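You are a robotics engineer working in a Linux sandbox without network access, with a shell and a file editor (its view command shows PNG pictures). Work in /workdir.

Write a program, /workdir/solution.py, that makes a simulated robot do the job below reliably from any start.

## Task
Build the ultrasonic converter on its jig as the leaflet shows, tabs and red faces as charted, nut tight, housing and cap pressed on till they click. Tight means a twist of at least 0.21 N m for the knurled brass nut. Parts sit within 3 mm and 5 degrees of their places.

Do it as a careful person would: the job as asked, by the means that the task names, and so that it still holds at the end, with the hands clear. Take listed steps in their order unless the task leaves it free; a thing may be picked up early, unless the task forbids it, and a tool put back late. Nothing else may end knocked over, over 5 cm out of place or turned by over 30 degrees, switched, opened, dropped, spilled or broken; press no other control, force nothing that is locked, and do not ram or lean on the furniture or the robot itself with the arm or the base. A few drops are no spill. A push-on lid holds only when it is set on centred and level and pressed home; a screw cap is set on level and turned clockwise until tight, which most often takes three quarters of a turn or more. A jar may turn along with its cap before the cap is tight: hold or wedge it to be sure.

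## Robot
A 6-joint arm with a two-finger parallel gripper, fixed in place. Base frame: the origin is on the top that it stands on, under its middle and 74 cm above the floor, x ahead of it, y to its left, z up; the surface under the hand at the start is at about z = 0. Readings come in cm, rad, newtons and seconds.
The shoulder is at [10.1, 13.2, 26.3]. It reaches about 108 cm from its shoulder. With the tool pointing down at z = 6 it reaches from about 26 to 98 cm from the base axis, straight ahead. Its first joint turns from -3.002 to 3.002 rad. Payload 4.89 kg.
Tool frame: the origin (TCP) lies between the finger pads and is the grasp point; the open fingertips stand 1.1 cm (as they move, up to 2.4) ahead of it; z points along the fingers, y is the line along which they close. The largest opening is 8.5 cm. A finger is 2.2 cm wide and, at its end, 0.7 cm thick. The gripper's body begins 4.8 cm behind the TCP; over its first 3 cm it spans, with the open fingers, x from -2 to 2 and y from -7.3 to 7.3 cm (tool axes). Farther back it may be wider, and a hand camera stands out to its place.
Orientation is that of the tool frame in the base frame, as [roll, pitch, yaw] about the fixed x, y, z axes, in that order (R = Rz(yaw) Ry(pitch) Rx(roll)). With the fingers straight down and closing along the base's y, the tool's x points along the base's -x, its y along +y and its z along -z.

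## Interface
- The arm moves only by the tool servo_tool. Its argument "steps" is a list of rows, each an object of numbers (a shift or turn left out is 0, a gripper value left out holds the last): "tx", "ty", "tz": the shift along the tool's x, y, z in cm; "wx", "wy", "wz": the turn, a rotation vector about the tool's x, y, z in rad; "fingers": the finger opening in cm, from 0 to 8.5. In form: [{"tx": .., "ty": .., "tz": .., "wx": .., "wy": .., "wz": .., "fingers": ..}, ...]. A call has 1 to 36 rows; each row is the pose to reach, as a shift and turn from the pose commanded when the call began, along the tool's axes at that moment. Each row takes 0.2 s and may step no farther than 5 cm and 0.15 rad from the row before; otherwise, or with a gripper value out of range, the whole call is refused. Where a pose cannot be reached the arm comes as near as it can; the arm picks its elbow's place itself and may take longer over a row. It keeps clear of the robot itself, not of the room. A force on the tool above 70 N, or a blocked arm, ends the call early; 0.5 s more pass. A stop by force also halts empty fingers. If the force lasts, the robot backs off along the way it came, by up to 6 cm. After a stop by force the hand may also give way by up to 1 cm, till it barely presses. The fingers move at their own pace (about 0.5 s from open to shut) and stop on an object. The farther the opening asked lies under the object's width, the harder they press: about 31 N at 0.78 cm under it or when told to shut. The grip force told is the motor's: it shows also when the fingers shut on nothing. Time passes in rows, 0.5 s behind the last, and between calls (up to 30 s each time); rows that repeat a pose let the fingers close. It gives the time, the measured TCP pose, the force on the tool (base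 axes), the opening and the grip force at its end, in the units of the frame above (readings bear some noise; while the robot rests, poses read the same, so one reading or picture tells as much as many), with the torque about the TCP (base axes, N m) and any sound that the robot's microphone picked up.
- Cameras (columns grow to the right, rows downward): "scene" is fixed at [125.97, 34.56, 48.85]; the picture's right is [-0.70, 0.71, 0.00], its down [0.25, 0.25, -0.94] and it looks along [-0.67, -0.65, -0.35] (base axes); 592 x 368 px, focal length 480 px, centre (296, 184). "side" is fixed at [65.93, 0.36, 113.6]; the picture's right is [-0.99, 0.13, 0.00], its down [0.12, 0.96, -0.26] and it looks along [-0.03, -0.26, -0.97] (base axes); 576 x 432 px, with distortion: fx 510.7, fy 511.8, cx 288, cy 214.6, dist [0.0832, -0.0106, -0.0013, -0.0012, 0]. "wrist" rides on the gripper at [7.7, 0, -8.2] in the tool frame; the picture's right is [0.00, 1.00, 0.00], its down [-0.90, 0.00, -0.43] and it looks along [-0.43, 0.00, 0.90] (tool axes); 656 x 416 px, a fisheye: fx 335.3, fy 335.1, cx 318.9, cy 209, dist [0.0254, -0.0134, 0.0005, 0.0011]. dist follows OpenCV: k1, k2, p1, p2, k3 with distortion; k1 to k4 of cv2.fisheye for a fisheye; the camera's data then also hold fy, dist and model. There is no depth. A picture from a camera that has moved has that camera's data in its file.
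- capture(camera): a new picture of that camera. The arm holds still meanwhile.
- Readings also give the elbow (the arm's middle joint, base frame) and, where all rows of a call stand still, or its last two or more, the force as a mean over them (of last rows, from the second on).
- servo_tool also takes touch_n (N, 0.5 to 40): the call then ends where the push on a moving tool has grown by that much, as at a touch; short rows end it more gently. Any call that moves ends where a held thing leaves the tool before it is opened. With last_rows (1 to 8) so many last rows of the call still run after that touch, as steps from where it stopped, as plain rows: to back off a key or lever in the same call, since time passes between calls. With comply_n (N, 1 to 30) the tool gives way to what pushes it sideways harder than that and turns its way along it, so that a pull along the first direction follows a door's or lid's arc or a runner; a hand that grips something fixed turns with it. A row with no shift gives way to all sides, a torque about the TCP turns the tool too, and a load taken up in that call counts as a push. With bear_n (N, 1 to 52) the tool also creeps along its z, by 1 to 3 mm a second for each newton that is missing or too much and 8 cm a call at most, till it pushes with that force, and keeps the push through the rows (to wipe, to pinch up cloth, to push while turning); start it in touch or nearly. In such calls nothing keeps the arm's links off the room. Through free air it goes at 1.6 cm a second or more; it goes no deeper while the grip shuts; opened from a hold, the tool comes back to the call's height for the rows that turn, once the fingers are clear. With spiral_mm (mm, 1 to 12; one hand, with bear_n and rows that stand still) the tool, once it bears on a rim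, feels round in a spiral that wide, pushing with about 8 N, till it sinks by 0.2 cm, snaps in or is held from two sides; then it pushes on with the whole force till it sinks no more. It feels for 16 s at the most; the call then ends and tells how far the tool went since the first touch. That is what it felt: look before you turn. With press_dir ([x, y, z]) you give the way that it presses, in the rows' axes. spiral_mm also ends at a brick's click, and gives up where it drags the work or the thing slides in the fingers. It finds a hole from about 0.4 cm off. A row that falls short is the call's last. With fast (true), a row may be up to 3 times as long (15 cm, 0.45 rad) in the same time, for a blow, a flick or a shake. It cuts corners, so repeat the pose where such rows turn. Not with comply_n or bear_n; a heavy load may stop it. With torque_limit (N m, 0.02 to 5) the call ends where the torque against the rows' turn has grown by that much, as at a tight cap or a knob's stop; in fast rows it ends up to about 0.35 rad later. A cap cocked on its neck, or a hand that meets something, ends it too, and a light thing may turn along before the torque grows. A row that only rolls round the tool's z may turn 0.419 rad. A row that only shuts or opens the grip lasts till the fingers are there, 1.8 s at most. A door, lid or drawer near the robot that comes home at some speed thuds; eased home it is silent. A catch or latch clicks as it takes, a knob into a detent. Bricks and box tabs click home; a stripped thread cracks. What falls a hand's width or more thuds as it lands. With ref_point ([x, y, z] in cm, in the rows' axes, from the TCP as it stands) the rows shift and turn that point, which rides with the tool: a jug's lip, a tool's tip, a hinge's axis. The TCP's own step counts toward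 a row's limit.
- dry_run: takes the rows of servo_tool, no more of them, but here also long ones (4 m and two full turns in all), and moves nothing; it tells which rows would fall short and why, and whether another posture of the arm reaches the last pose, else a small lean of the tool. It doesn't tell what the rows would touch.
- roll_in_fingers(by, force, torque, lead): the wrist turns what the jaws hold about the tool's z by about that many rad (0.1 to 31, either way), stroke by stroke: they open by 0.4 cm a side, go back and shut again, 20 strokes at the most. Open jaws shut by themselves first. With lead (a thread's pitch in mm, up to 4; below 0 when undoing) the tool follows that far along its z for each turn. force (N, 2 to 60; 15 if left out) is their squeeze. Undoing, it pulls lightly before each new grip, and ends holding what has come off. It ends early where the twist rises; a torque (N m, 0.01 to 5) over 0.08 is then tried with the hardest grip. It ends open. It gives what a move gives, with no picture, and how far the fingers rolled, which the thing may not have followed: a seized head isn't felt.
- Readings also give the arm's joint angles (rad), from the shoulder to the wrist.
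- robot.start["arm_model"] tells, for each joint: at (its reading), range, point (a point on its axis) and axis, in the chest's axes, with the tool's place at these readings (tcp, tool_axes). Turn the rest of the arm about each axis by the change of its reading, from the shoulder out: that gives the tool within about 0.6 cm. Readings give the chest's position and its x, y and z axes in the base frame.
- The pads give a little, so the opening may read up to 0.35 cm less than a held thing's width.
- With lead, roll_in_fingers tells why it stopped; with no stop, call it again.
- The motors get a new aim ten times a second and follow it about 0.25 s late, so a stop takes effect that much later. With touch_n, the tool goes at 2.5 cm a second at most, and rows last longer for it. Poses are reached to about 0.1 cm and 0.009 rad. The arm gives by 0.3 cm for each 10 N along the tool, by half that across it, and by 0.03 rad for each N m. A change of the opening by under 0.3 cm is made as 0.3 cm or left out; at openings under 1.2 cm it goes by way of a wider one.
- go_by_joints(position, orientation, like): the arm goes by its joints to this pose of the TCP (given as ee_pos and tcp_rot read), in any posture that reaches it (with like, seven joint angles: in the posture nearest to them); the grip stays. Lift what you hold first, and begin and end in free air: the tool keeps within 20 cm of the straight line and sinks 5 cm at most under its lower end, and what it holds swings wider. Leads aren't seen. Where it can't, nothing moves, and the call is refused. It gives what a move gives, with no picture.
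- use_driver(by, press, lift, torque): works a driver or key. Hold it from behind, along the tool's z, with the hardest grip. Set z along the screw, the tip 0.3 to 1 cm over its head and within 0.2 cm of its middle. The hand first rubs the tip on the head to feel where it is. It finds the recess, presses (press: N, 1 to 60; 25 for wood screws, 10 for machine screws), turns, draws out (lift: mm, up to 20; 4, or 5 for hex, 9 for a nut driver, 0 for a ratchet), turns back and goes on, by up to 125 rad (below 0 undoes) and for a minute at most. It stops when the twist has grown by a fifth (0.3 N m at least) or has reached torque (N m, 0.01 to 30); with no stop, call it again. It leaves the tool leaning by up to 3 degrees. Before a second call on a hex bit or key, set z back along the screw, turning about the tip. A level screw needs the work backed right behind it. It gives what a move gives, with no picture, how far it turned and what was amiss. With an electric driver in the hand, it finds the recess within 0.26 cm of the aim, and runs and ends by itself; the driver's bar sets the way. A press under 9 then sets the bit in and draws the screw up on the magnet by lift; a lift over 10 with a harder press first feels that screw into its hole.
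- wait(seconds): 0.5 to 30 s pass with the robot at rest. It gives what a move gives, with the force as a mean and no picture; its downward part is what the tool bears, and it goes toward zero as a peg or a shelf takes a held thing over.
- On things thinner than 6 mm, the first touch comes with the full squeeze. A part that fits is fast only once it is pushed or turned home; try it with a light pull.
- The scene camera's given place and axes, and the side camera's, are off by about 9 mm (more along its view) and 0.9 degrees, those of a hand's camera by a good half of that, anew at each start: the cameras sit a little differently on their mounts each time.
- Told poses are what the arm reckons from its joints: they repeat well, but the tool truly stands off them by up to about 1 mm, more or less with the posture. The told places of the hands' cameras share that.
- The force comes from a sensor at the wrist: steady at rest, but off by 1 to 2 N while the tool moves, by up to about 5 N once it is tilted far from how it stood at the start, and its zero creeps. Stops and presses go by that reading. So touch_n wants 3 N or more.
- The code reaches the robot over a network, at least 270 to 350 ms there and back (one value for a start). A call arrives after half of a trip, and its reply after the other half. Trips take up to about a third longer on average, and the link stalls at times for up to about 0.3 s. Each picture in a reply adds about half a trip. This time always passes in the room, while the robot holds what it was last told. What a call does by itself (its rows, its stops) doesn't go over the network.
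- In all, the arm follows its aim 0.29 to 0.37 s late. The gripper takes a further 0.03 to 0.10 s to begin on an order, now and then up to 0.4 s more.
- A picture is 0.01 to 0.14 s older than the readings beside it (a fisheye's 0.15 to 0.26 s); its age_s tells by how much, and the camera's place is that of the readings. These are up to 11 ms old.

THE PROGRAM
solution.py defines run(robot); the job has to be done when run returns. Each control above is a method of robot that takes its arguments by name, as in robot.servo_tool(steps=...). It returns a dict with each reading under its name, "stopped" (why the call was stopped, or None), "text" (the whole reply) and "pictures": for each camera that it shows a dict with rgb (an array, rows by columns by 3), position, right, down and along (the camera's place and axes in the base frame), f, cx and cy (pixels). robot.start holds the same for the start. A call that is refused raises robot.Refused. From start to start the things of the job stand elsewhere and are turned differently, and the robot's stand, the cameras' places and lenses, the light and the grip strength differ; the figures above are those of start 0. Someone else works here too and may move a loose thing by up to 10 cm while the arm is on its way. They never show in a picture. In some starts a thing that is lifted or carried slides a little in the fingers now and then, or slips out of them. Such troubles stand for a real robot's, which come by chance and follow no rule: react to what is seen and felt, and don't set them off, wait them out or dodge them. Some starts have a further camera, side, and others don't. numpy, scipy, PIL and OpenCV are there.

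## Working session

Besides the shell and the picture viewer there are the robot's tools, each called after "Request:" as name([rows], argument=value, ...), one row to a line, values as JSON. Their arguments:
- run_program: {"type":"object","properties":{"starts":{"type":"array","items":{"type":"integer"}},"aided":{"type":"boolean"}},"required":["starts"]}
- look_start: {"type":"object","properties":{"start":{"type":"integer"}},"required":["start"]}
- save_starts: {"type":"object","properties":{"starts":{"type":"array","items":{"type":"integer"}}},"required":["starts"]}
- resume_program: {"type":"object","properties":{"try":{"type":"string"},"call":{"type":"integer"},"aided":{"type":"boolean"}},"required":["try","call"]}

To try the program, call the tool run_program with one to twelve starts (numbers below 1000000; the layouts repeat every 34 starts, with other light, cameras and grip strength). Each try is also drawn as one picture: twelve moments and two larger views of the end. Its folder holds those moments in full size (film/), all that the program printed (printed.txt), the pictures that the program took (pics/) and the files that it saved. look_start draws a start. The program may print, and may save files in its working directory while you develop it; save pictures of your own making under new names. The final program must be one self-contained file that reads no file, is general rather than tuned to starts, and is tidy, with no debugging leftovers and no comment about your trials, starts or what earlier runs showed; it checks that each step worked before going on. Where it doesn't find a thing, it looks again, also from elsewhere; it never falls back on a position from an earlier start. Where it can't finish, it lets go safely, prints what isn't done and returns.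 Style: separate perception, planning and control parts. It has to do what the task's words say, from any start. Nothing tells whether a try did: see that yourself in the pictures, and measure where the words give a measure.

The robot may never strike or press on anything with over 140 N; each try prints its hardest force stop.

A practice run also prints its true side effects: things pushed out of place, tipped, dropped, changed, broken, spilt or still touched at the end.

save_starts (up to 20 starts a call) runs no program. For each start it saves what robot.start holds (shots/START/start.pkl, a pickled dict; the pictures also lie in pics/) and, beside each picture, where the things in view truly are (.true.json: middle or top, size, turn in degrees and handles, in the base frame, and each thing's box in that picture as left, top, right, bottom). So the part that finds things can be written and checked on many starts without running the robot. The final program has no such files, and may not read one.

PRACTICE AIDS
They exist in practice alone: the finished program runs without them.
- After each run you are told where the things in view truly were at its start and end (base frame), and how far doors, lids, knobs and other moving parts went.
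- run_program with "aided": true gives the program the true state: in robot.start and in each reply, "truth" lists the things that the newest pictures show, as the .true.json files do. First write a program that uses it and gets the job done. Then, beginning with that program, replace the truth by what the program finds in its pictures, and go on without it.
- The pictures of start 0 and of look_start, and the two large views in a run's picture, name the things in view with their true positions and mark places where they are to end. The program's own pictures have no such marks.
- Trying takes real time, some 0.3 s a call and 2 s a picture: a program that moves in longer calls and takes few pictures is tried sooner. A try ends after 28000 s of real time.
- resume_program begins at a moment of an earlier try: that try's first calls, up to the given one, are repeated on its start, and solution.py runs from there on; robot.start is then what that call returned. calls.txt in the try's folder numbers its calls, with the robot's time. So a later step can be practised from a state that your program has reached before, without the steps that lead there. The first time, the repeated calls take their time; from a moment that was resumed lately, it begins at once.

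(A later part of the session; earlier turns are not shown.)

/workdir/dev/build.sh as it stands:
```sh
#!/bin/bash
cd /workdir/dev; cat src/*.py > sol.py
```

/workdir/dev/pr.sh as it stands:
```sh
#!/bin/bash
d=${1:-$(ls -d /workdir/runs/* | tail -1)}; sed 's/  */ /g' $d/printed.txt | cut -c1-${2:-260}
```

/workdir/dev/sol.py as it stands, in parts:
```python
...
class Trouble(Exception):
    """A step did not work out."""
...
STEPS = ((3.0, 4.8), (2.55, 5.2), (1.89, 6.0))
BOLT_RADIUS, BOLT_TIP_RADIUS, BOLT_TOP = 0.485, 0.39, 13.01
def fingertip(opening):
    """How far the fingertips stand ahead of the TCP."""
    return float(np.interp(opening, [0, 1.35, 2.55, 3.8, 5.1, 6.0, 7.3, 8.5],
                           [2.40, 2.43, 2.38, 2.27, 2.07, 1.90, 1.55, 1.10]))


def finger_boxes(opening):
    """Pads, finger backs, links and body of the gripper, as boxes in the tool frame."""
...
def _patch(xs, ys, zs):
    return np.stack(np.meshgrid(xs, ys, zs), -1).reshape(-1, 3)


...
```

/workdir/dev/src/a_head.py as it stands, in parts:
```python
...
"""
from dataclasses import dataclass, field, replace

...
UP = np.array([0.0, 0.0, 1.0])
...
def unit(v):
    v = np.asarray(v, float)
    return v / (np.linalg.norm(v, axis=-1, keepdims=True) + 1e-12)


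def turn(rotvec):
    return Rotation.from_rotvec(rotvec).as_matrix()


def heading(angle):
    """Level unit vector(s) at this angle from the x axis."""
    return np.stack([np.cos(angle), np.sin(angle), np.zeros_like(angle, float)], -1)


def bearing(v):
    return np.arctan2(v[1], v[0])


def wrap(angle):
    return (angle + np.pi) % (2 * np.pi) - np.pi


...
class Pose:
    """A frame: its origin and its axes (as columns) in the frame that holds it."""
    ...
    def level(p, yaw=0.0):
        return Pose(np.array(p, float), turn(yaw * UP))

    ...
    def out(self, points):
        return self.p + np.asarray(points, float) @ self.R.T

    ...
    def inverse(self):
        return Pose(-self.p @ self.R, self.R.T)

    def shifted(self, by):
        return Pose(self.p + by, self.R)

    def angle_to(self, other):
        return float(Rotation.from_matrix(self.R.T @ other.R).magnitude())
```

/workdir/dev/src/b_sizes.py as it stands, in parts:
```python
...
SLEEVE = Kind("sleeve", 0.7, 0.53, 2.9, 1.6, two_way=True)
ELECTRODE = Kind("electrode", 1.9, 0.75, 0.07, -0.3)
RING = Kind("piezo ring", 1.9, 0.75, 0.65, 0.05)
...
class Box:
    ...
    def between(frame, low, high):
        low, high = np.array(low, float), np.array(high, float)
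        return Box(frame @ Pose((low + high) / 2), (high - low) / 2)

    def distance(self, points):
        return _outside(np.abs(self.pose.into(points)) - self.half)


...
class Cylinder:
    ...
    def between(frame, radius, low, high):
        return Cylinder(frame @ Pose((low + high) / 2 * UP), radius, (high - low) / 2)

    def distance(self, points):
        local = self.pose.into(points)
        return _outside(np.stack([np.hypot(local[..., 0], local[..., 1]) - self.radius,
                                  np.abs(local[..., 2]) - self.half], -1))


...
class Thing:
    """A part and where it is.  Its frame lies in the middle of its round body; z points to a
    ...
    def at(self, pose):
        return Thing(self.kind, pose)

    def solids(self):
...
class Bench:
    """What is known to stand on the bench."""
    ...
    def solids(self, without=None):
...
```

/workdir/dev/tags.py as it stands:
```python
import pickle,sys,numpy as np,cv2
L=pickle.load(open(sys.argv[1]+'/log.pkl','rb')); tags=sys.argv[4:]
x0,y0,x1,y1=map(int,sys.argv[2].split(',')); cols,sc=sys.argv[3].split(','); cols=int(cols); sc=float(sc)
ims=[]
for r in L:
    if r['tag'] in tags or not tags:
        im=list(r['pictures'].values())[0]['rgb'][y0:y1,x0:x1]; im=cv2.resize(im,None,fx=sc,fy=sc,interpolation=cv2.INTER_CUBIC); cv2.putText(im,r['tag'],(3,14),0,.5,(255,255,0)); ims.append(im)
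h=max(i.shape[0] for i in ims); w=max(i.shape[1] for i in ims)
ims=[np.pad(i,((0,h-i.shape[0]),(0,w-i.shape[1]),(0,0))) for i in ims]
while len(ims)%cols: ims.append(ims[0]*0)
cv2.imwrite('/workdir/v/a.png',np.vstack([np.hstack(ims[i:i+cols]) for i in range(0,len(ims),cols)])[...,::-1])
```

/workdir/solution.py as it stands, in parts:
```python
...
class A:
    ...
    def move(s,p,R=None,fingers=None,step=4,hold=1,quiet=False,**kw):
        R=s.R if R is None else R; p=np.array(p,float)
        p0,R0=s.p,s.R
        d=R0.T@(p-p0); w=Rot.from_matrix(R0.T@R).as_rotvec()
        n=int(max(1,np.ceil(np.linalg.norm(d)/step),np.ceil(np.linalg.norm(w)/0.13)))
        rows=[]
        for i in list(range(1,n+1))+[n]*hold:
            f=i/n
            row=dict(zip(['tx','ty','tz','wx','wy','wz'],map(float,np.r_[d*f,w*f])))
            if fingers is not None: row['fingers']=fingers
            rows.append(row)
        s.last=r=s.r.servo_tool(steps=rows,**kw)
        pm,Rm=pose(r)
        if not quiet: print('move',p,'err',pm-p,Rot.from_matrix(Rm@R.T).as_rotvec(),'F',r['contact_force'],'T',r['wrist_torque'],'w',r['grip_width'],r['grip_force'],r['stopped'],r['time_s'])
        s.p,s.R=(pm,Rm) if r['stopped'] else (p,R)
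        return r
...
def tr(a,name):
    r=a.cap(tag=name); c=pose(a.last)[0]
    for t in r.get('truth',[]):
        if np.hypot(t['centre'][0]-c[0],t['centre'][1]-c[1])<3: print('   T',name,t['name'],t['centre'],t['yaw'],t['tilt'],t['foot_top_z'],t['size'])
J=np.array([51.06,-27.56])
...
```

View /workdir/v/a.png

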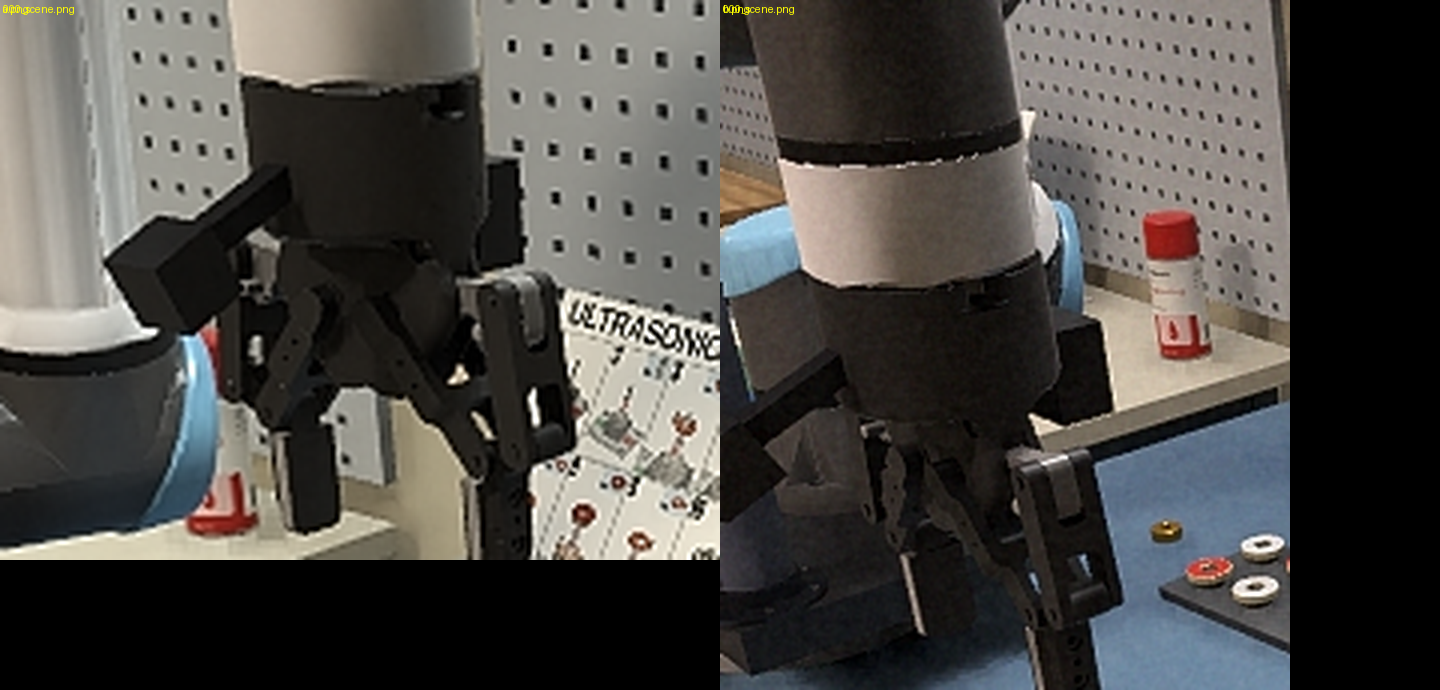

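```bash
cd /workdir/dev/src; cat > m_arm.py <<'EOF'
# ----------------------------------------------------------------------------
# Planning: the arm and the room it needs
# ----------------------------------------------------------------------------

SHOULDER = np.array([6.0, 0.0, 26.3])
UPPER_ARM, FOREARM, SIDESTEP, WRIST, HAND = 42.5, 39.2, 13.4, 10.0, 24.2
JOINT_LOW = np.array([-2.85, -1.5, 0.3, -1.05, 0.5, -2.9])
JOINT_HIGH = np.array([2.85, 1.85, 2.7, 4.65, 2.64, 2.9])
STAND = [Box.between(Pose(np.zeros(3)), (-12, -22, 7), (15.5, 13, 10)),
         Cylinder.between(Pose(np.zeros(3)), 10, 0, 7),
         Cylinder.between(Pose(np.array([-8, -17.5, 0])), 3.5, 10, 120)]


def joints_for(tool):
    """The six joint angles for a tool pose (elbow up), or None if it is out of reach."""
    wrist = tool.p - HAND * tool.axis - SHOULDER
    reach = np.hypot(wrist[0], wrist[1])
    if reach < SIDESTEP + 1:
        return None
    base = wrap(bearing(wrist) - np.arcsin(SIDESTEP / reach))
    ahead, left = heading(base), heading(base + np.pi / 2)
    link = unit(np.cross(tool.axis, left))
    end = wrist - SIDESTEP * left - WRIST * link
    bend = (end @ end - UPPER_ARM ** 2 - FOREARM ** 2) / (2 * UPPER_ARM * FOREARM)
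    if abs(bend) > 1:
        return None
    elbow = np.arccos(bend)
    lift = np.arctan2(end @ ahead, end[2]) - np.arctan2(FOREARM * np.sin(elbow), UPPER_ARM + FOREARM * bend)
    pitch = lift + elbow - np.arctan2(-link[2], link @ ahead)
    roll = np.arctan2(np.cross(-link, tool.R[:, 0]) @ tool.axis, -link @ tool.R[:, 0])
    joints = np.array([base, lift, elbow, pitch, np.arccos(tool.axis @ left), roll])
    return joints if (joints >= JOINT_LOW).all() and (joints <= JOINT_HIGH).all() else None


def arm_at(joints):
    """The tool pose and the places of the elbow and the three wrist joints."""
    base, lift, bend, pitch, swing, roll = joints
    ahead, left = heading(base), heading(base + np.pi / 2)

    def along(angle):
        return np.sin(angle) * ahead + np.cos(angle) * UP

    elbow = SHOULDER + UPPER_ARM * along(lift)
    first = elbow + FOREARM * along(lift + bend)
    link = along(np.pi / 2 + lift + bend - pitch)
    second = first + SIDESTEP * left
    third = second + WRIST * link
    z = np.cos(swing) * left + np.sin(swing) * np.cross(left, link)
    x = -np.cos(roll) * link - np.sin(roll) * np.cross(z, link)
    return Pose(third + HAND * z, np.stack([x, np.cross(z, x), z], 1)), (elbow, first, second, third)


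def _balls(start, end, radius, count):
    return np.c_[np.linspace(start, end, count), np.full(count, radius)]


def _skin(low, high, spacing):
    """Points all over a box's surface."""
    points = _patch(*[np.linspace(a, b, int((b - a) / spacing) + 2) for a, b in zip(low, high)])
    return points[((points == low) | (points == high)).any(1)]


@lru_cache(maxsize=None)
def finger_points(opening):
    return np.vstack([_skin(low, high, 0.8 if high[2] > 0 else 1.5) for low, high in finger_boxes(opening)])


def thing_points(thing):
    """Points on the rims of a thing's round bodies."""
    around = heading(np.linspace(0, 2 * np.pi, 12, endpoint=False))
    return np.vstack([solid.pose.out(solid.radius * around + z * UP) for solid in thing.solids()
                      if isinstance(solid, Cylinder) for z in (-solid.half, 0, solid.half)])


HAND_BALLS = np.vstack([_balls([0, 0, -11], [0, 0, -24], 4.2, 5),
                        [[8.2, 0, -9.3, 2.3], [5.3, 0, -10.5, 1.6], [-4.5, 0, -10.5, 2.3]]])


def _nearest(solids, points, radii=0.0):
    gaps = [(points[:, 2] - radii).min()] + [(solid.distance(points) - radii).min() for solid in solids]
    return float(min(gaps))


def _apart(balls, others):
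    gaps = np.linalg.norm(balls[:, None, :3] - others[None, :, :3], axis=-1) - balls[:, 3:] - others[:, 3]
    return float(gaps.min())


def arm_room(joints, solids):
    """The least gap of arm, wrist and camera to the solids, the bench and the robot itself."""
    tool, (elbow, first, second, third) = arm_at(joints)
    left = heading(joints[0] + np.pi / 2)
    trunk = np.vstack([_balls(SHOULDER - 14 * UP, SHOULDER + 2 * UP, 7.0, 4),
                       _balls(SHOULDER, SHOULDER + 15 * left, 7.0, 4),
                       _balls(SHOULDER + 13.8 * left, elbow + 13.8 * left, 5.5, 10)])
    forearm = _balls(elbow, first, 4.8, 10)
    wrist = np.vstack([_balls(first, second, 5.0, 4), _balls(1.4 * second - 0.4 * third, third, 5.0, 4),
                       [[*(third - 3 * tool.axis), 4.5]]])
    hand = np.c_[tool.out(HAND_BALLS[:, :3]), HAND_BALLS[:, 3]]
    fingers = _balls(tool.out([0, -4, -4]), tool.out([0, 4, -4]), 4.0, 3)
    body = np.vstack([forearm, wrist, hand])
    return min(_nearest(solids + STAND, body[:, :3], body[:, 3]),
               _apart(np.vstack([forearm[-1:], wrist, hand, fingers]), trunk),
               _apart(np.vstack([hand[[0, 1, 5, 6, 7]], fingers]), np.vstack([forearm, wrist[:2]])))


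def finger_room(tool, opening, solids):
    """The least gap of the fingers to the solids, the bench and the robot's stand."""
    near = [s for s in solids + STAND if s.distance(tool.p) < 16]
    return _nearest(near, tool.out(finger_points(round(opening, 1))))


def has_room(tool, opening, solids, gap, arm_gap=1.0):
    joints = joints_for(tool)
    return (joints is not None and finger_room(tool, opening, solids) >= gap
            and arm_room(joints, solids) >= arm_gap)


def line(start, end, step=4.0, swing=0.12):
    """Poses along the straight way from one pose to another, without the first."""
    rotation = Rotation.from_matrix(start.R.T @ end.R).as_rotvec()
    count = int(max(np.linalg.norm(end.p - start.p) / step, np.linalg.norm(rotation) / swing)) + 1
    return [Pose(start.p + f * (end.p - start.p), start.R @ turn(f * rotation))
            for f in np.arange(1, count + 1) / count]


def _sweep(start, end):
    """Joint angles from one posture to another, in steps that fit a row."""
    poses = [arm_at(joints)[0] for joints in np.linspace(start, end, 7)]
    pace = max(max(np.linalg.norm(a.p - b.p) / 4.5, a.angle_to(b) / 0.135) for a, b in zip(poses, poses[1:]))
    return list(np.linspace(start, end, int(6 * pace) + 2)[1:])


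def _lookouts(joints):
    """Postures above a given one, from which the way across the bench is likelier to be free."""
    tool = arm_at(joints)[0]
    lifted = [joints_for(tool.shifted(rise * UP)) for rise in (6, 14)]
    hub = np.array([joints[0], 0.05, 1.85, 1.9, np.pi / 2, joints[5]])
    return [[]] + [[q] for q in lifted if q is not None] + [[hub]] + [[q, hub] for q in lifted if q is not None]


def plan_path(joints, goal, opening, solids, load=None):
    """Tool poses from a posture to a goal that keep clear of all; `load` is a held thing in the tool frame."""
    end = joints_for(goal)
    if end is None:
        return None
    carried = None if load is None else thing_points(load)

    def room(q):
        tool = arm_at(q)[0]
        gaps = [finger_room(tool, opening, solids), arm_room(q, solids)]
        return min(gaps + ([] if load is None else [_nearest(solids + STAND, tool.out(carried))]))

    ends = [(arm_at(q)[0].p, room(q)) for q in (joints, end)]

    def enough(q):
        place = arm_at(q)[0].p
        return room(q) >= min([2.5] + [gap - 0.3 + 0.1 * np.linalg.norm(place - p) for p, gap in ends])

    routes = [[joints, *rise, *fall[::-1], end] for rise in _lookouts(joints) for fall in _lookouts(end)]
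    for route in sorted(routes, key=lambda r: np.abs(np.diff(r, axis=0))[:, :5].sum() + 0.1 * len(r)):
        legs = [_sweep(a, b) for a, b in zip(route, route[1:])]
        halves = [q for a, leg in zip(route, legs) for q in np.linspace(a, leg[-1], 2 * len(leg) + 1)[1:]]
        if all(enough(q) for q in halves):
            return [arm_at(q)[0] for leg in legs for q in leg]
    return None


EOF
sed -i 's/^from dataclasses import dataclass, field, replace/from dataclasses import dataclass, field, replace\nfrom functools import lru_cache/' a_head.py
cat > p_control.py <<'EOF'
# ----------------------------------------------------------------------------
# Control
# ----------------------------------------------------------------------------

class Hand:
    """Turns poses in the base frame into the robot's calls, and keeps its last readings."""

    def __init__(self, robot):
        self.robot = robot
        self.asked = float(min(robot.start["grip_width"], 8.5))
        self._note(robot.start)

    def _note(self, reply):
        self.reply = reply
        self.pose = Pose(np.array(reply["ee_pos"], float), Rotation.from_euler("xyz", reply["tcp_rot"]).as_matrix())
        self.joints = np.delete(reply["joint angles"], 2)
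        self.opening = reply["grip_width"]
        self.force = np.array(reply["contact_force"], float)
        return reply

    def _rows(self, poses):
        rows = []
        for pose in poses:
            step = self.pose.inverse() @ pose
            values = np.r_[step.p, Rotation.from_matrix(step.R).as_rotvec()]
            rows.append(dict(zip(("tx", "ty", "tz", "wx", "wy", "wz"), map(float, values))))
        return rows

    def follow(self, poses, opening=None, **options):
        """Go through the poses; tells why the move was stopped, or None."""
        poses = list(poses)
        while poses:
            lead = line(self.pose, poses[0], 4.9, 0.147)[:-1]
            poses = lead + poses
            count = next((i for i, pose in enumerate(poses[:34]) if self.pose.angle_to(pose) > 2.8), 34)
            batch, poses = poses[:count], poses[count:]
            rows = self._rows(batch + batch[-1:])
            if opening is not None:
                self.asked = rows[0]["fingers"] = float(np.clip(opening, 0, 8.5))
            if self._note(self.robot.servo_tool(steps=rows, **options))["stopped"]:
                return self.reply["stopped"]
            if np.linalg.norm(self.pose.p - batch[-1].p) > 1.5 or self.pose.angle_to(batch[-1]) > 0.08:
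                return "fell short"
        return None

    def straight(self, goal, step=4.0, **options):
        return self.follow(line(self.pose, goal, step), **options)

    def fingers(self, opening):
        self.asked = float(np.clip(opening, 0, 8.5))
        self._note(self.robot.servo_tool(steps=[{"fingers": self.asked}] * 3))

    def picture(self, camera="wrist"):
        return self.robot.capture(camera=camera)["pictures"][camera]


EOF
cd ..; ./build.sh; cat > t2.py <<'EOF'
from sol import *
import pickle,time
st=pickle.load(open('/workdir/shots/0/start.pkl','rb'))
q=np.delete(st['arm_model']['at'],2); T,_=arm_at(q); print(T.p,T.R.round(3)); print(joints_for(T),q)
rng=np.random.default_rng(0); bad=0
for i in range(2000):
    q=rng.uniform(JOINT_LOW,JOINT_HIGH); T,_=arm_at(q); q2=joints_for(T)
    if q2 is None or abs(q2-q).max()>1e-6: bad+=1
print(bad)
T=Pose(np.array([91.349-.109,-34.121-.069,9.867+5.533]),np.eye(3))
print(arm_at([-0.548, 0.986, 1.054, 2.529, 1.492, 2.997])[0].p,T.p)
t=time.time(); q=np.delete(st['arm_model']['at'],2)
B=Bench(Pose.level([51,-27.5,0],np.pi)); B.loose=[Thing(RING,Pose.level([70+i,-30,2.3])) for i in range(14)]
g=Pose(np.array([70,-30,8.]),np.diag([1,-1,-1.]))
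P=plan_path(q,g,5,B.solids()); print(len(P),time.time()-t)
EOF
python t2.py
```

```text
[5.10959411e+01 4.41135058e-02 3.27195596e+01] [[-1.     0.     0.001]
 [-0.     1.    -0.   ]
 [-0.001 -0.    -1.   ]]
[-0.30072 -0.1035   1.97641  1.87396  1.5708  -0.30072] [-0.30072 -0.1035   1.97641  1.87396  1.5708  -0.30072]
674
[ 91.27414337 -34.11715889  15.43583879] [ 91.24 -34.19  15.4 ]
24 0.08082032203674316
```

```bash
cd /workdir/dev/src; cat > n_grasp.py <<'EOF'
# ----------------------------------------------------------------------------
# Planning: how to take a thing and where to set it
# ----------------------------------------------------------------------------

GAPE = 1.5          # the fingers come and go this much wider than the thing
STANDOFF = 7.0      # from this far back along the fingers
TILTS = np.radians([0, 10, -10, 20, -20, 30, -30, 40, -40, 50, -50, 60, -60, 70, -70])


def pointing_down(facing, tilt=0.0):
    """Tool axes with the camera towards `facing`, and the fingers swung that way by `tilt`."""
    return turn(facing * UP) @ np.diag([1.0, -1.0, -1.0]) @ turn([0, tilt, 0])


def backed(tool, by):
    return tool.shifted(-by * tool.axis)


@dataclass
class Grasp:
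    """A way to take a thing: the tool's pose, and the thing as it then lies in the tool frame."""
    tool: Pose
    load: Thing
    tilt: float
    cost: float

    @property
    def opening(self):
        return 2 * self.load.kind.radius + GAPE

    @property
    def way_out(self):
        lifted = self.tool.shifted(1.5 * UP)
        return [lifted, backed(lifted, STANDOFF - 1.5)]


def grasp_pose(thing, facing, tilt):
    """The tool pose that has the thing's flanks between the pads and the fingertips off the bench."""
    kind, axes = thing.kind, pointing_down(facing, tilt)
    tip, lean = fingertip(2 * kind.radius), abs(np.sin(tilt))
    if thing.lying:
        depth = min(1.5, (kind.radius - 0.15 - 1.1 * lean) / np.cos(tilt))
        pad, spot = np.array([0, 0, tip - depth]), thing.pose.out([0, 0, 1.5 if kind is HOUSING else 0])
    else:
        corner = 0.8 * np.clip(tilt / 0.8, -1, 1)
        height = max(thing.foot + kind.grip, 0.12 + (1.1 - abs(corner)) * lean)
        pad, spot = np.array([-corner, 0, tip]), np.r_[thing.pose.p[:2], height]
    return Pose(spot - axes @ pad, axes)


def find_grasps(bench, thing):
    """The ways to take a thing, about the best first; they are worked out as they are asked for."""
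    if thing.lying:
        facings = bearing(thing.pose.axis) + np.array([0, np.pi])
    else:
        facings = thing.pose.yaw + np.radians(np.arange(0, 360, 15))
    others, opening = bench.solids(without=thing), 2 * thing.kind.radius + GAPE
    for lean in np.unique(np.abs(TILTS)):
        found = []
        for facing in facings:
            for tilt in TILTS[np.abs(TILTS) == lean]:
                tool = grasp_pose(thing, facing, tilt)
                grasp = Grasp(tool, thing.at(tool.inverse() @ thing.pose), tilt, 0.0)
                stations = [tool, backed(tool, 3), backed(tool, STANDOFF), *grasp.way_out]
                if (all(joints_for(pose) is not None for pose in stations)
                        and finger_room(tool, opening, thing.solids()) > 0.05
                        and all(has_room(pose, opening, others, 0.05) for pose in stations)):
                    grasp.cost = _awkwardness(grasp, others)
                    found.append(grasp)
        yield from sorted(found, key=lambda g: g.cost)


def _awkwardness(grasp, others):
    joints = joints_for(grasp.tool)
    fingers = grasp.tool.out(finger_points(round(grasp.opening, 1)))
    beside = min(solid.distance(fingers).min() for solid in others)
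    cost = 3 * max(0, 1.0 - beside) + max(0, 4 - arm_room(joints, others)) + 0.1 * abs(joints[5])
    cost += 0.5 * (grasp.tilt < 0)
    if grasp.load.kind is ELECTRODE:
        cost += 3 * abs(grasp.load.pose.R[1, 0])
    return cost


def holding(load, place):
    """The tool pose that brings a held thing to a place."""
    return place @ load.pose.inverse()


def plan_fitting(bench, load, seat, free_yaw):
    """A pose of the thing on its seat for which the hand has room all the way down the bolt."""
    solids, opening = bench.solids(), 2 * load.kind.radius + GAPE
    rise = hover_rise(load.kind, seat)
    options = []
    for yaw in np.radians(np.arange(0, 360, 15)) if free_yaw else [0]:
        place = Pose(seat.p, turn(yaw * UP) @ seat.R)
        tool = holding(load, place).shifted(release_gap(load) * UP)
        if all(has_room(tool.shifted(f * rise * UP), opening, solids, 0.05) for f in (0, 0.5, 1.2)):
            across = abs(tool.R[:, 1] @ bench.jig.R[:, 0])
            options.append((3 * across + 0.3 * abs(joints_for(tool)[5]) + abs(joints_for(tool)[4] - np.pi / 2), place))
    return min(options, key=lambda o: o[0])[1] if options else None


def hover_rise(kind, seat):
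    """How far over its seat a thing is clear of the bolt, or the cap of the connector."""
    top = STEPS[0][1] + HOUSING.height + CONNECTOR[1] if kind is CAP else BOLT_TOP
    return top + 1.0 - (seat.p[2] - kind.height / 2)


def release_gap(load):
    """How far over its seat a thing is let go, so that the fingertips stay above what is there."""
    return max(0.0, 0.12 - load.kind.grip)


def plan_parking(bench, thing, load, rolls):
    """A free spot in easy reach to set a held thing down on; `rolls` lists the attitudes it may have there."""
    solids, opening = bench.solids(without=thing), 2 * thing.kind.radius + GAPE
    spots = bench.jig.out(_patch(np.arange(-36, 37, 3), np.arange(-21, 7, 3), 0.0))
    gaps = np.min([solid.distance(spots + UP) for solid in solids + STAND], 0)
    strain = np.abs(np.linalg.norm(spots[:, :2] - SHOULDER[:2], axis=1) - 58)
    costs = 0.1 * strain + 0.03 * np.linalg.norm(spots - bench.jig.p, axis=1) + np.maximum(0, 10 - gaps)
    for spot in spots[np.argsort(costs)[:12]]:
        options = []
        for axes in rolls:
            for yaw in np.radians(np.arange(0, 360, 20)):
                parked = thing.at(Pose(spot, turn(yaw * UP) @ axes))
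                place = parked.pose.shifted(-parked.foot * UP)
                tool = holding(load, place)
                stations = (tool, tool.shifted(3 * UP), backed(tool, STANDOFF))
                if all(has_room(pose, opening, solids, 0.05) for pose in stations):
                    joints = joints_for(tool)
                    cost = abs(joints[4] - np.pi / 2) + 0.2 * abs(joints[5]) + max(0, 5 - arm_room(joints, solids))
                    options.append((cost, place))
        if options:
            return min(options, key=lambda o: o[0])[1]
    return None


EOF
cd ..; ./build.sh; cat > exp1.py <<'EOF'
import pickle
np.set_printoptions(precision=3,suppress=True,linewidth=200)
LOG=[]
JIG=Pose.level([51.06,-27.56,0],np.pi)
def mk(kind,x,y,z,yaw=0,flip=False):
    P=Pose.level([x,y,z+kind.height/2],np.radians(yaw))
    if flip: P=Pose(P.p,P.R@turn([np.pi,0,0]))
    return Thing(kind,P)
class X:
    def __init__(s,robot):
        s.r=robot; s.h=Hand(robot); B=s.B=Bench(JIG)
        B.boards=[Pose.level([28.9,-22,0],np.radians(-173)),Pose.level([71,-34.8,0],np.radians(151))]
        B.cards=[JIG@Pose.level([-26,17,0]),JIG@Pose.level([24,19,0])]
        s.T=dict(e3=mk(ELECTRODE,23.83,-19.68,2,22),e4=mk(ELECTRODE,24.6,-25.65,2,179),r3=mk(RING,77.77,-35.12,2),r4=mk(RING,74.83,-40.34,2,flip=True),
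                 mass=mk(MASS,95.15,-24.7,0),washer=mk(WASHER,67.24,-29.31,2),nut=mk(NUT,96.05,-36,0),cap=mk(CAP,50,-8.4,0))
        a=heading(np.radians(-55.)); s.T['housing']=Thing(HOUSING,Pose(np.array([35.6,-37.4,2.85])-0.65*a,np.stack([-UP,np.cross(a,-UP),a],1)))
        B.loose=list(s.T.values()); s.load=None
    def cap(s,tag,c='wrist'):
        r=s.r.capture(camera=c); r=dict(r); r['state']=s.h.reply; r['tag']=tag; LOG.append(r); return r
    def tr(s,tag,name,c='wrist'):
        for t in s.cap(tag,c).get('truth',[]):
            if name in t['name']: print('   T',tag,t['name'],t['centre'],t['yaw'],t['tilt'],t['foot_top_z'],t['size']); out=t
    def st(s,tag):
        r=s.h.reply; print(' ',tag,s.h.pose.p,'F',r['contact_force'],'T',r['wrist_torque'],'w',r['grip_width'],r['grip_force'],r['stopped'],[l for l in r['text'].split('\n') if not l.split(':')[0] in r and not l.startswith('truth')][:3])
    def travel(s,goal,opening=None):
        P=plan_path(s.h.joints,goal,opening or s.h.opening,s.B.solids(),s.load); assert P,'no path'
        why=s.h.follow(P,opening)
        if why: print('TRAVEL',why,s.h.reply['text'][:300]); raise Trouble()
    def pick(s,n,g):
        t=s.T[n]; print('==',n,'tilt',np.degrees(g.tilt),g.cost)
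        s.travel(backed(g.tool,STANDOFF),g.opening); s.h.straight(backed(g.tool,STANDOFF)); s.cap(n+'_look')
        s.h.straight(backed(g.tool,1.5),2); why=s.h.straight(g.tool,0.5,touch_n=6); print('  err',s.h.pose.p-g.tool.p,why)
        s.h.fingers(2*t.kind.radius-(0.5 if t.kind is not HOUSING else 0.9)); s.st('grip')
        s.load=t.at(s.h.pose.inverse()@t.pose); s.B.loose.remove(t)
        s.h.follow(line(s.h.pose,g.way_out[0],0.7)+line(*g.way_out,2)); s.cap(n+'_held')
    def put(s,n,foot,yaw=None,flip=False,upright=False,go=True):
        t=s.T[n]; seat=JIG@Pose.level([0,0,foot+t.kind.height/2],yaw or 0)
        if flip: seat=Pose(seat.p,seat.R@turn([np.pi,0,0]))
        for g in find_grasps(s.B,t):
            place=plan_fitting(s.B,g.load,seat,yaw is None)
            if place is not None: break
        s.pick(n,g); tool=holding(s.load,place); rise=hover_rise(t.kind,seat)
        s.travel(tool.shifted((rise+1)*UP)); s.h.straight(tool.shifted(rise*UP)); s.cap(n+'_above')
        s.h.straight(tool.shifted((rise-.6)*UP),0.3); print('  err',s.h.pose.p-tool.p)
        s.tool=tool; s.place=place; s.rise=rise
        if not go: return
        for z,step in ((rise-1.6,0.15),(release_gap(s.load),0.4)):
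            why=s.h.straight(tool.shifted(z*UP),step,touch_n=4); print('  err',s.h.pose.p-tool.p,why)
        s.cap(n+'_in'); s.h.fingers(g.opening); s.load=None; s.B.built.append(t.at(place))
        s.h.straight(tool.shifted(rise*UP)); s.tr(n+'_done',t.kind.name)
    def park(s,n,tilt=None):
        t=s.T[n]
        for g in find_grasps(s.B,t):
            if tilt and abs(g.tilt)<tilt: continue
            place=plan_parking(s.B,t,g.load,[np.eye(3)])
            if place is not None: break
        s.pick(n,g); tool=holding(s.load,place); print('park',place.p,tool.axis)
        s.travel(tool.shifted(3*UP)); s.cap(n+'_overpark'); s.h.straight(tool.shifted(.8*UP)); s.h.straight(tool.shifted(-.5*UP),0.1,touch_n=3); s.st('down'); print(s.h.pose.p-tool.p)
        s.h.fingers(g.opening); s.load=None; t.pose=place; s.B.loose.append(t); s.h.straight(backed(tool,STANDOFF)); s.tr(n+'_parked',t.kind.name)
EOF
cat > exp1a.py <<'EOF'
def run(robot):
    x=X(robot)
    try:
        print(robot.dry_run(steps=[{'tx':30,'tz':10},{'tx':35,'tz':12}]))
        x.put('e3',7.46,np.pi); x.put('r3',7.53); x.put('e4',8.18,0.0); x.put('r4',8.25,flip=True)
        x.put('mass',8.9); x.put('washer',11.1); x.park('nut')
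    finally: pickle.dump(LOG,open('log.pkl','wb'))
EOF
cat sol.py exp1.py exp1a.py > ../solution.py; grep -n "e4\|e3" /workdir/runs/006_start0/printed.txt | head -3; python - <<'EOF'
import pickle
L=pickle.load(open('/workdir/runs/006_start0/log.pkl','rb'))
for t in L[-1].get('truth',[]): print(t['name'],t['centre'],t['yaw'],t['foot_top_z'])
for t in L[0].get('truth',[]): print(t['name'],t['centre'],t['yaw'],t['foot_top_z'])
EOF
```

```text
white insulating sleeve [51.0, -27.6, 7.5] 179.0 [6.0, 8.9]
copper electrode [51.2, -27.5, 6.6] 0.0 [6.0, 7.2]
piezo ring [77.7, -35.1, 2.3] 151.0 [2.0, 2.7]
copper electrode [50.8, -27.5, 7.3] 180.0 [6.7, 7.9]
piezo ring [74.8, -40.3, 2.3] 151.0 [2.0, 2.7]
copper electrode [24.0, -19.5, 2.6] 22.0 [2.0, 3.2]
piezo ring [51.1, -27.6, 6.4] 135.0 [6.1, 6.7]
copper electrode [24.3, -25.6, 2.6] 179.0 [2.0, 3.2]
piezo ring [51.0, -27.6, 7.2] 135.0 [6.8, 7.5]
steel back mass [95.1, -24.7, 1.1] 48.0 [0.0, 2.2]
thick washer [67.2, -29.3, 2.1] 151.0 [2.0, 2.3]
knurled brass nut [96.0, -36.0, 0.6] -17.0 [0.0, 1.2]
black converter housing [35.6, -37.4, 2.9] -55.0 [0.0, 5.7]
red dust cap [50.0, -8.4, 0.8] 18.0 [0.0, 1.6]
ring board [71.0, -34.8, 1.2] 151.0 [0.0, 2.3]
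electrode board [28.9, -22.0, 1.2] -173.0 [0.0, 2.3]
white insulating sleeve [64.3, -34.5, 3.5] 151.0 [2.0, 4.9]
copper electrode [33.6, -18.4, 2.6] -5.0 [2.0, 3.2]
piezo ring [77.7, -35.1, 2.3] 151.0 [2.0, 2.7]
copper electrode [33.8, -24.5, 2.6] -161.0 [2.0, 3.2]
piezo ring [74.8, -40.3, 2.3] 151.0 [2.0, 2.7]
copper electrode [24.0, -19.5, 2.6] 22.0 [2.0, 3.2]
piezo ring [69.5, -37.4, 2.3] 151.0 [2.0, 2.7]
copper electrode [24.3, -25.6, 2.6] 179.0 [2.0, 3.2]
piezo ring [72.4, -32.2, 2.3] 151.0 [2.0, 2.7]
steel back mass [95.1, -24.7, 1.1] 48.0 [0.0, 2.2]
thick washer [67.2, -29.3, 2.1] 151.0 [2.0, 2.3]
knurled brass nut [96.0, -36.0, 0.6] -17.0 [0.0, 1.2]
black converter housing [35.6, -37.4, 2.9] -55.0 [0.0, 5.7]
red dust cap [50.0, -8.4, 0.8] 18.0 [0.0, 1.6]
ring board [71.0, -34.8, 1.2] 151.0 [0.0, 2.3]
leaflet [78.0, -59.8, 13.3] 177.0 [0.0, 26.5]
```

Request:
resume_program(try="runs/006_start0", call=105, aided=true)

```text
start 0: the program ran to its end; ended at 387 s after 126 calls; force stops 0; side effects: none; picture: runs/008_start0/film.png
truly, at the start (base frame, cm): white insulating sleeve middle [64.3, -34.5, 3.5], turned 151.0 degrees; copper electrode middle [33.6, -18.4, 2.6], turned -5.0 degrees; piezo ring middle [77.7, -35.1, 2.3], turned 151.0 degrees; copper electrode middle [33.8, -24.5, 2.6], turned -161.0 degrees; piezo ring middle [74.8, -40.3, 2.3], turned 151.0 degrees; copper electrode middle [24.0, -19.5, 2.6], turned 22.0 degrees; piezo ring middle [69.5, -37.4, 2.3], turned 151.0 degrees; copper electrode middle [24.3, -25.6, 2.6], turned 179.0 degrees; piezo ring middle [72.4, -32.2, 2.3], turned 151.0 degrees; steel back mass middle [95.1, -24.7, 1.1], turned 48.0 degrees; thick washer middle [67.2, -29.3, 2.1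], turned 151.0 degrees; knurled brass nut middle [96.0, -36.0, 0.6], turned -17.0 degrees; black converter housing middle [35.6, -37.4, 2.9], turned -55.0 degrees; red dust cap middle [50.0, -8.4, 0.8], turned 18.0 degrees; electrode board middle [28.9, -22.0, 1.2], turned -173.0 degrees
truly, at the end (base frame, cm): copper electrode middle [51.2, -27.5, 6.6], turned 0.0 degrees; piezo ring middle [51.0, -27.6, 7.9], turned -134.0 degrees; copper electrode middle [50.8, -27.5, 7.3], turned 180.0 degrees; piezo ring middle [51.0, -27.6, 8.7], turned -163.0 degrees; copper electrode middle [51.2, -27.6, 8.1], turned -27.0 degrees; piezo ring middle [51.1, -27.6, 6.4], turned 135.0 degrees; copper electrode middle [50.7, -27.6, 8.8], turned -179.0 degrees; piezo ring middle [50.9, -27.6, 7.2], turned 134.0 degrees; steel back mass middle [51.0, -27.5, 10.1], turned 165.0 degrees; thick washer middle [51.0, -27.5, 11.3], turned -179.0 degrees; knurled brass nut middle [63.1, -12.6, 0.6], turned 123.0 degrees; black converter housing middle [35.6, -37.4, 2.9], turned -55.0 degrees; red dust cap middle [50.0, -8.4, 0.8], turned 18.0 degrees; ring board middle [71.0, -34.8, 1.2], turned 151.0 degrees; electrode board middle [28.9, -22.0, 1.2], turned -173.0 degrees
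, 0.02] w 3.8 19.0 None []
  err [-0.019 -0.04   5.12 ]
  err [ 0.031 -0.01   4.3  ] None
  err [-0.009  0.04   0.43 ] None
   T e4_done copper electrode [51.2, -27.5, 6.6] 0.0 0 [6.0, 7.2] [4.3, 3.8, 1.2]
   T e4_done copper electrode [50.8, -27.5, 7.3] 180.0 0 [6.7, 7.9] [4.3, 3.8, 1.2]
   T e4_done copper electrode [51.2, -27.6, 8.1] -27.0 0 [7.5, 8.7] [4.3, 3.8, 1.2]
   T e4_done copper electrode [50.7, -27.6, 8.8] -179.0 0 [8.2, 9.4] [4.3, 3.8, 1.2]
   T e4_done electrode board [28.9, -22.0, 1.2] -173.0 0 [0.0, 2.3] [18.4, 12.4, 2.3]
== r4 tilt 0.0 0.008651426607254382
  err [-0.04 -0.02  0.07] None
  grip [ 74.82 -40.39   4.41] F [-0.4, 0.8, 3.1] T [-0.04, 0.02, 0.03] w 3.65 17.9 None []
  err [0.022 0.042 5.15 ]
  err [0.062 0.012 4.16 ] None
  err [-0.028  0.002  0.09 ] None
   T r4_done piezo ring [51.0, -27.6, 7.9] -134.0 0 [7.6, 8.2] [3.8, 3.8, 0.6]
   T r4_done piezo ring [51.0, -27.6, 8.7] -163.0 180 [8.3, 9.0] [3.8, 3.8, 0.6]
   T r4_done piezo ring [51.1, -27.6, 6.4] 135.0 0 [6.1, 6.7] [3.8, 3.8, 0.6]
   T r4_done piezo ring [50.9, -27.6, 7.2] 134.0 180 [6.8, 7.5] [3.8, 3.8, 0.6]
== mass tilt 10.0 0.1631222554647616
  err [ 0.031 -0.017  0.044] None
  grip [ 95.04 -24.91   2.82] F [0.5, 0.3, -0.4] T [-0.04, -0.03, 0.02] w 3.67 17.9 None []
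  err [-0.027 -0.04   4.55 ]
  err [0.003 0.04  3.47 ] None
  err [-0.007  0.07   0.42 ] stopped in row 10: the force on the tool changed by as much as was asked; the commanded pose now lies on the row's line, as far along as the tool got
   T mass_done steel back mass [51.0, -27.5, 10.1] 165.0 0 [9.0, 11.2] [3.8, 3.8, 2.2]
== washer tilt 0.0 0.3672426193580892
  err [0.07  0.01  0.034] None
  grip [ 67.32 -29.3    4.18] F [0.5, 0.3, 0.8] T [-0.02, 0.08, 0.04] w 2.4 17.4 None []
  err [ 0.056 -0.029  2.28 ]
  err [-0.014  0.051  1.34 ] None
  err [0.006 0.031 0.41 ] None
   T washer_done thick washer [51.0, -27.5, 11.3] -179.0 0 [11.2, 11.4] [2.4, 2.4, 0.2]
== nut tilt 20.0 0.23229678885370106
  err [ 0.032  0.024 -0.022] None
  grip [ 95.62 -36.11   2.71] F [-0.5, 1.2, 0.3] T [-0.15, -0.06, -0.04] w 2.8 18.1 None []
park [ 63.06 -12.56   0.6 ] [-0.309  0.147 -0.94 ]
  down [ 63.42 -12.72   2.71] F [1.2, -0.5, 0.2] T [0.04, 0.17, 0.01] w 2.8 17.9 stopped in row 11: the force on the tool changed by as much as was asked; the commanded pose now lies on the row's line, as far along as the tool got []
[-0.04   0.032  0.   ]
   T nut_parked knurled brass nut [63.1, -12.6, 0.6] 123.0 0 [0.0, 1.2] [2.8, 2.8, 1.2]
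```

```bash
cd /workdir; dev/pr.sh runs/008_start0 400 | head -40; tail -3 runs/008_start0/calls.txt; wc -l runs/008_start0/calls.txt; python dev/tags.py runs/008_start0 170,100,470,380 4,1.3 e3_look e3_held e3_above e3_in e3_done r3_in r3_done e4_done mass_look mass_above washer_look washer_above washer_done nut_look nut_held nut_parked
```

```text
{'stopped': None, 'text': 'every row is in reach', 'every row is in reach': '', 'truth': [{'name': 'white insulating sleeve', 'centre': [51.0, -27.6, 7.5], 'size': [1.4, 1.4, 2.9], 'yaw': 179.0, 'tilt': 0, 'foot_top_z': [6.0, 8.9]}, {'name': 'copper electrode', 'centre': [51.2, -27.5, 6.6], 'size': [4.3, 3.8, 1.2], 'yaw': 0.0, 'tilt': 0, 'foot_top_z': [6.0, 7.2]}, {'name': 'piezo ring', 'centre': 
== e3 tilt 10.0 4.875557668430344
 err [ 0.005 -0.093 0.034] None
 grip [ 24.01 -19.91 3.99] F [0.4, 0.0, 3.3] T [-0.04, 0.11, 0.0] w 3.73 17.4 None []
 err [-0.071 -0.009 5.9 ]
 err [-0.011 0.001 5.01 ] None
 err [-0.031 -0.009 0.59 ] stopped in row 13: the force on the tool changed by as much as was asked; the commanded pose now lies on the row's line, as far along as the tool got
 T e3_done copper electrode [51.2, -27.5, 6.6] 0.0 0 [6.0, 7.2] [4.3, 3.8, 1.2]
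 T e3_done copper electrode [50.8, -27.5, 7.3] 180.0 0 [6.7, 7.9] [4.3, 3.8, 1.2]
 T e3_done copper electrode [51.2, -27.7, 8.1] -27.0 0 [7.5, 8.7] [4.3, 3.8, 1.2]
 T e3_done copper electrode [24.3, -25.6, 2.6] 179.0 0 [2.0, 3.2] [4.3, 3.8, 1.2]
 T e3_done electrode board [28.9, -22.0, 1.2] -173.0 0 [0.0, 2.3] [18.4, 12.4, 2.3]
== r3 tilt 0.0 0.06854114279671777
 err [0.03 0.03 0. ] None
 grip [ 77.8 -35.11 4.34] F [0.4, -0.2, -0.1] T [0.0, 0.06, -0.01] w 3.8 17.5 None []
 err [0.092 0.058 5.9 ]
 err [-0.038 0.038 4.9 ] None
 err [-0.028 -0.072 0.05 ] None
 T r3_done piezo ring [51.0, -27.6, 7.9] -134.0 0 [7.6, 8.2] [3.8, 3.8, 0.6]
 T r3_done piezo ring [74.8, -40.3, 2.3] 151.0 180 [2.0, 2.7] [3.8, 3.8, 0.6]
 T r3_done piezo ring [51.1, -27.6, 6.4] 135.0 0 [6.1, 6.7] [3.8, 3.8, 0.6]
 T r3_done piezo ring [50.9, -27.6, 7.2] 134.0 180 [6.8, 7.5] [3.8, 3.8, 0.6]
== e4 tilt 0.0 1.4491057689763431
 err [-0.01 0.02 -0.04] None
 grip [ 24.58 -25.62 3.93] F [-0.1, -0.1, 0.6] T [0.01, 0.0, 0.02] w 3.8 19.0 None []
 err [-0.019 -0.04 5.12 ]
 err [ 0.031 -0.01 4.3 ] None
 err [-0.009 0.04 0.43 ] None
 T e4_done copper electrode [51.2, -27.5, 6.6] 0.0 0 [6.0, 7.2] [4.3, 3.8, 1.2]
 T e4_done copper electrode [50.8, -27.5, 7.3] 180.0 0 [6.7, 7.9] [4.3, 3.8, 1.2]
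 T e4_done copper electrode [51.2, -27.6, 8.1] -27.0 0 [7.5, 8.7] [4.3, 3.8, 1.2]
 T e4_done copper electrode [50.7, -27.6, 8.8] -179.0 0 [8.2, 9.4] [4.3, 3.8, 1.2]
 T e4_done electrode board [28.9, -22.0, 1.2] -173.0 0 [0.0, 2.3] [18.4, 12.4, 2.3]
== r4 tilt 0.0 0.008651426607254382
 err [-0.04 -0.02 0.07] None
 grip [ 74.82 -40.39 4.41] F [-0.4, 0.8, 3.1] T [-0.04, 0.02, 0.03] w 3.65 17.9 None []
 err [0.022 0.042 5.15 ]
 err [0.062 0.012 4.16 ] None
 err [-0.028 0.002 0.09 ] None
 T r4_done piezo ring [51.0, -27.6, 7.9] -134.0 0 [7.6, 8.2] [3.8, 3.8, 0.6]
229 384.4 s servo_tool
230 386.0 s servo_tool
231 386.3 s capture
231 runs/008_start0/calls.txt
```

View /workdir/v/a.png

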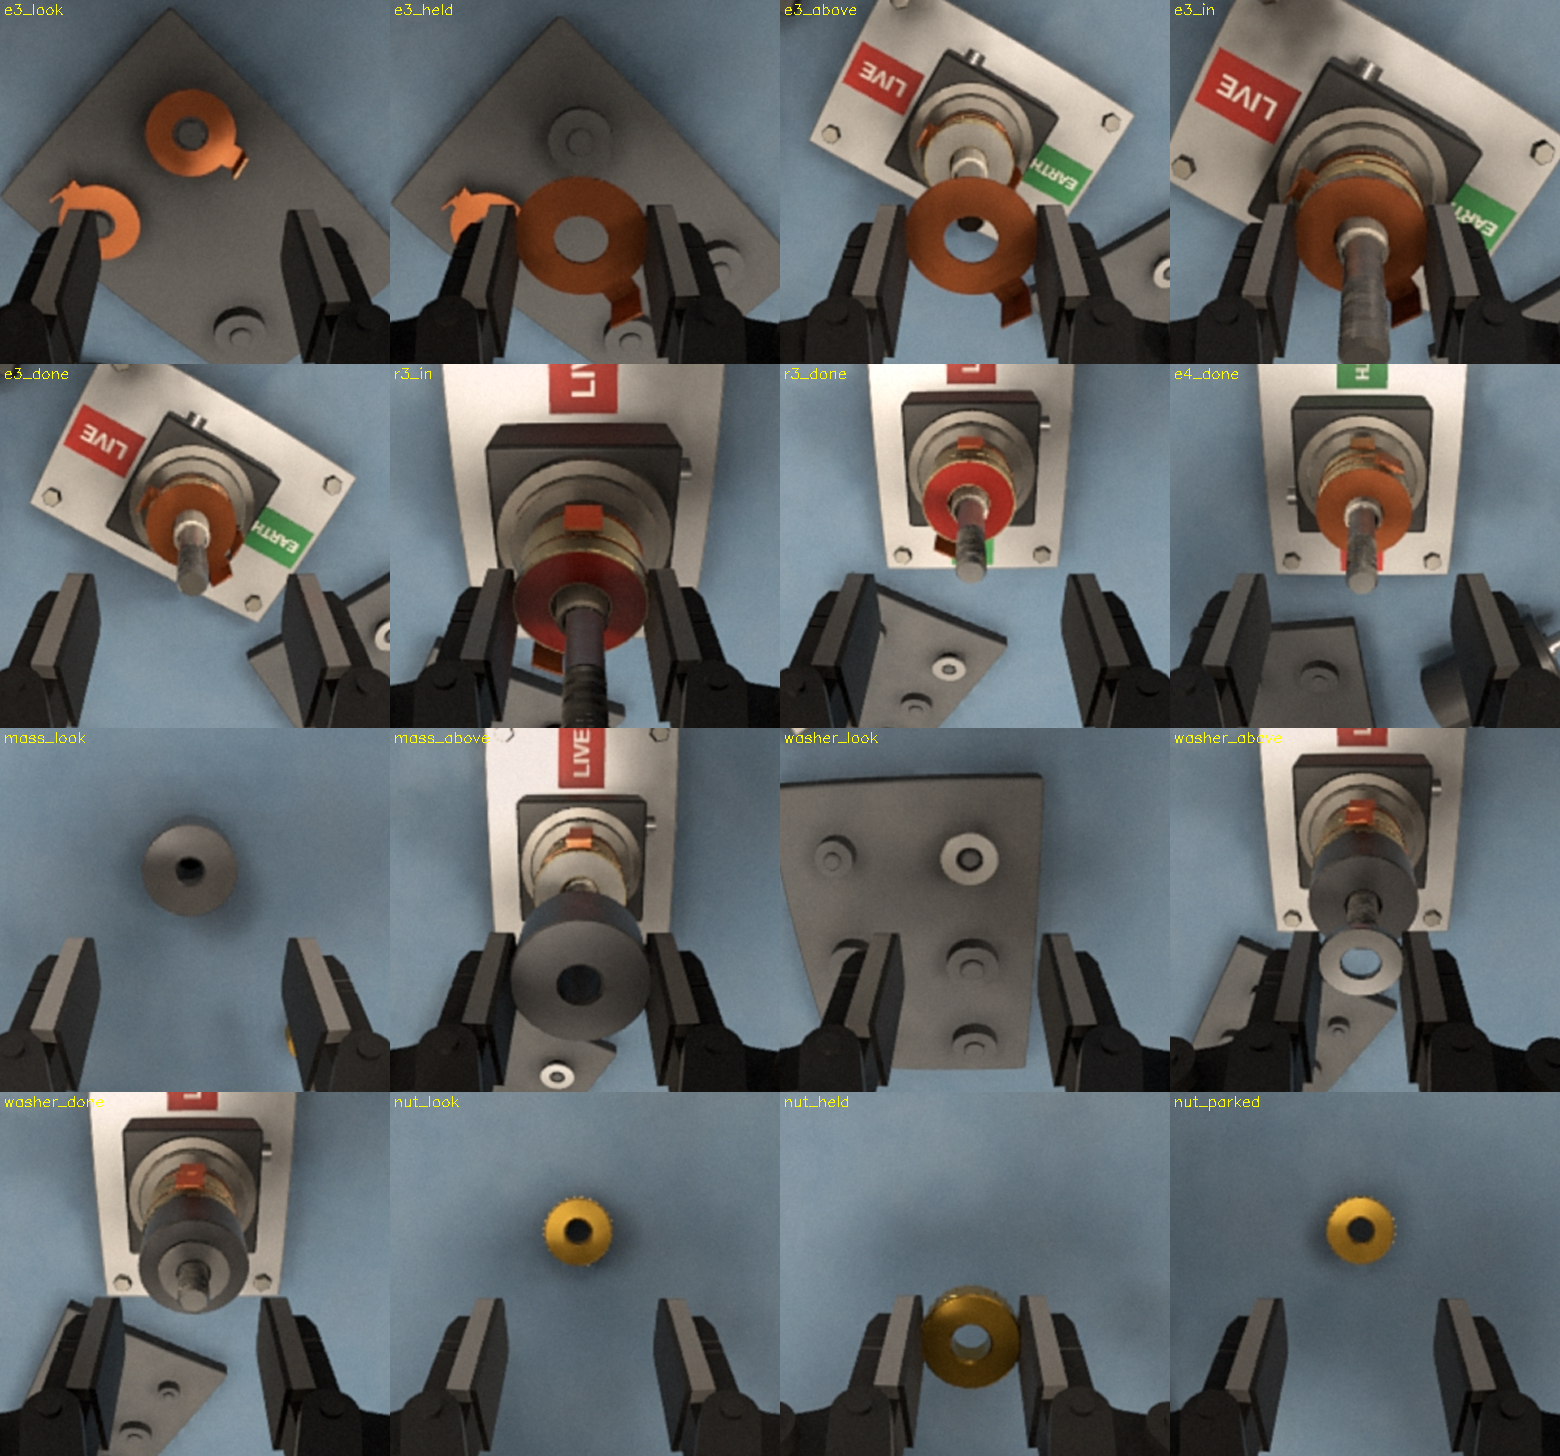

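```bash
cd /workdir/dev; sed -i 's/ELECTRODE = Kind("electrode", 1.9, 0.75, 0.07, -0.3)/ELECTRODE = Kind("electrode", 1.9, 0.75, 0.1, -0.3)/' src/b_sizes.py; ./build.sh
cat > exp1b.py <<'EOF'
def setup(x,done):
    z=dict(e3=7.5,r3=7.6,e4=8.25,r4=8.35,mass=9.0,washer=11.2,nut=11.45)
    for n in done:
        t=x.T[n]; x.B.loose.remove(t); x.B.built.append(t.at(JIG@Pose.level([0,0,z[n]+t.kind.height/2],np.pi if n=='e3' else 0)))
def run(robot):
    x=X(robot); setup(x,'e3 r3 e4 r4 mass washer'.split()); x.T['nut'].pose=Pose.level([63.06,-12.56,.6]); h=x.h
    try:
        x.put('nut',11.45,go=False)
        why=h.straight(x.tool.shifted(0.6*UP),0.1,touch_n=4); print(h.pose.p-x.tool.p,why); x.st('touch'); x.tr('nut_on','nut')
        for i in range(6):
            r=h._note(robot.roll_in_fingers(by=12.5,force=20,torque=0.35,lead=1.5)); print({k:v for k,v in r.items() if k not in('truth','text')}); print(h.pose.p-x.tool.p)
            x.tr('roll%d'%i,'nut')
    finally: pickle.dump(LOG,open('log.pkl','wb'))
EOF
cat sol.py exp1.py exp1b.py > ../solution.py
```

```text
(no output)
```

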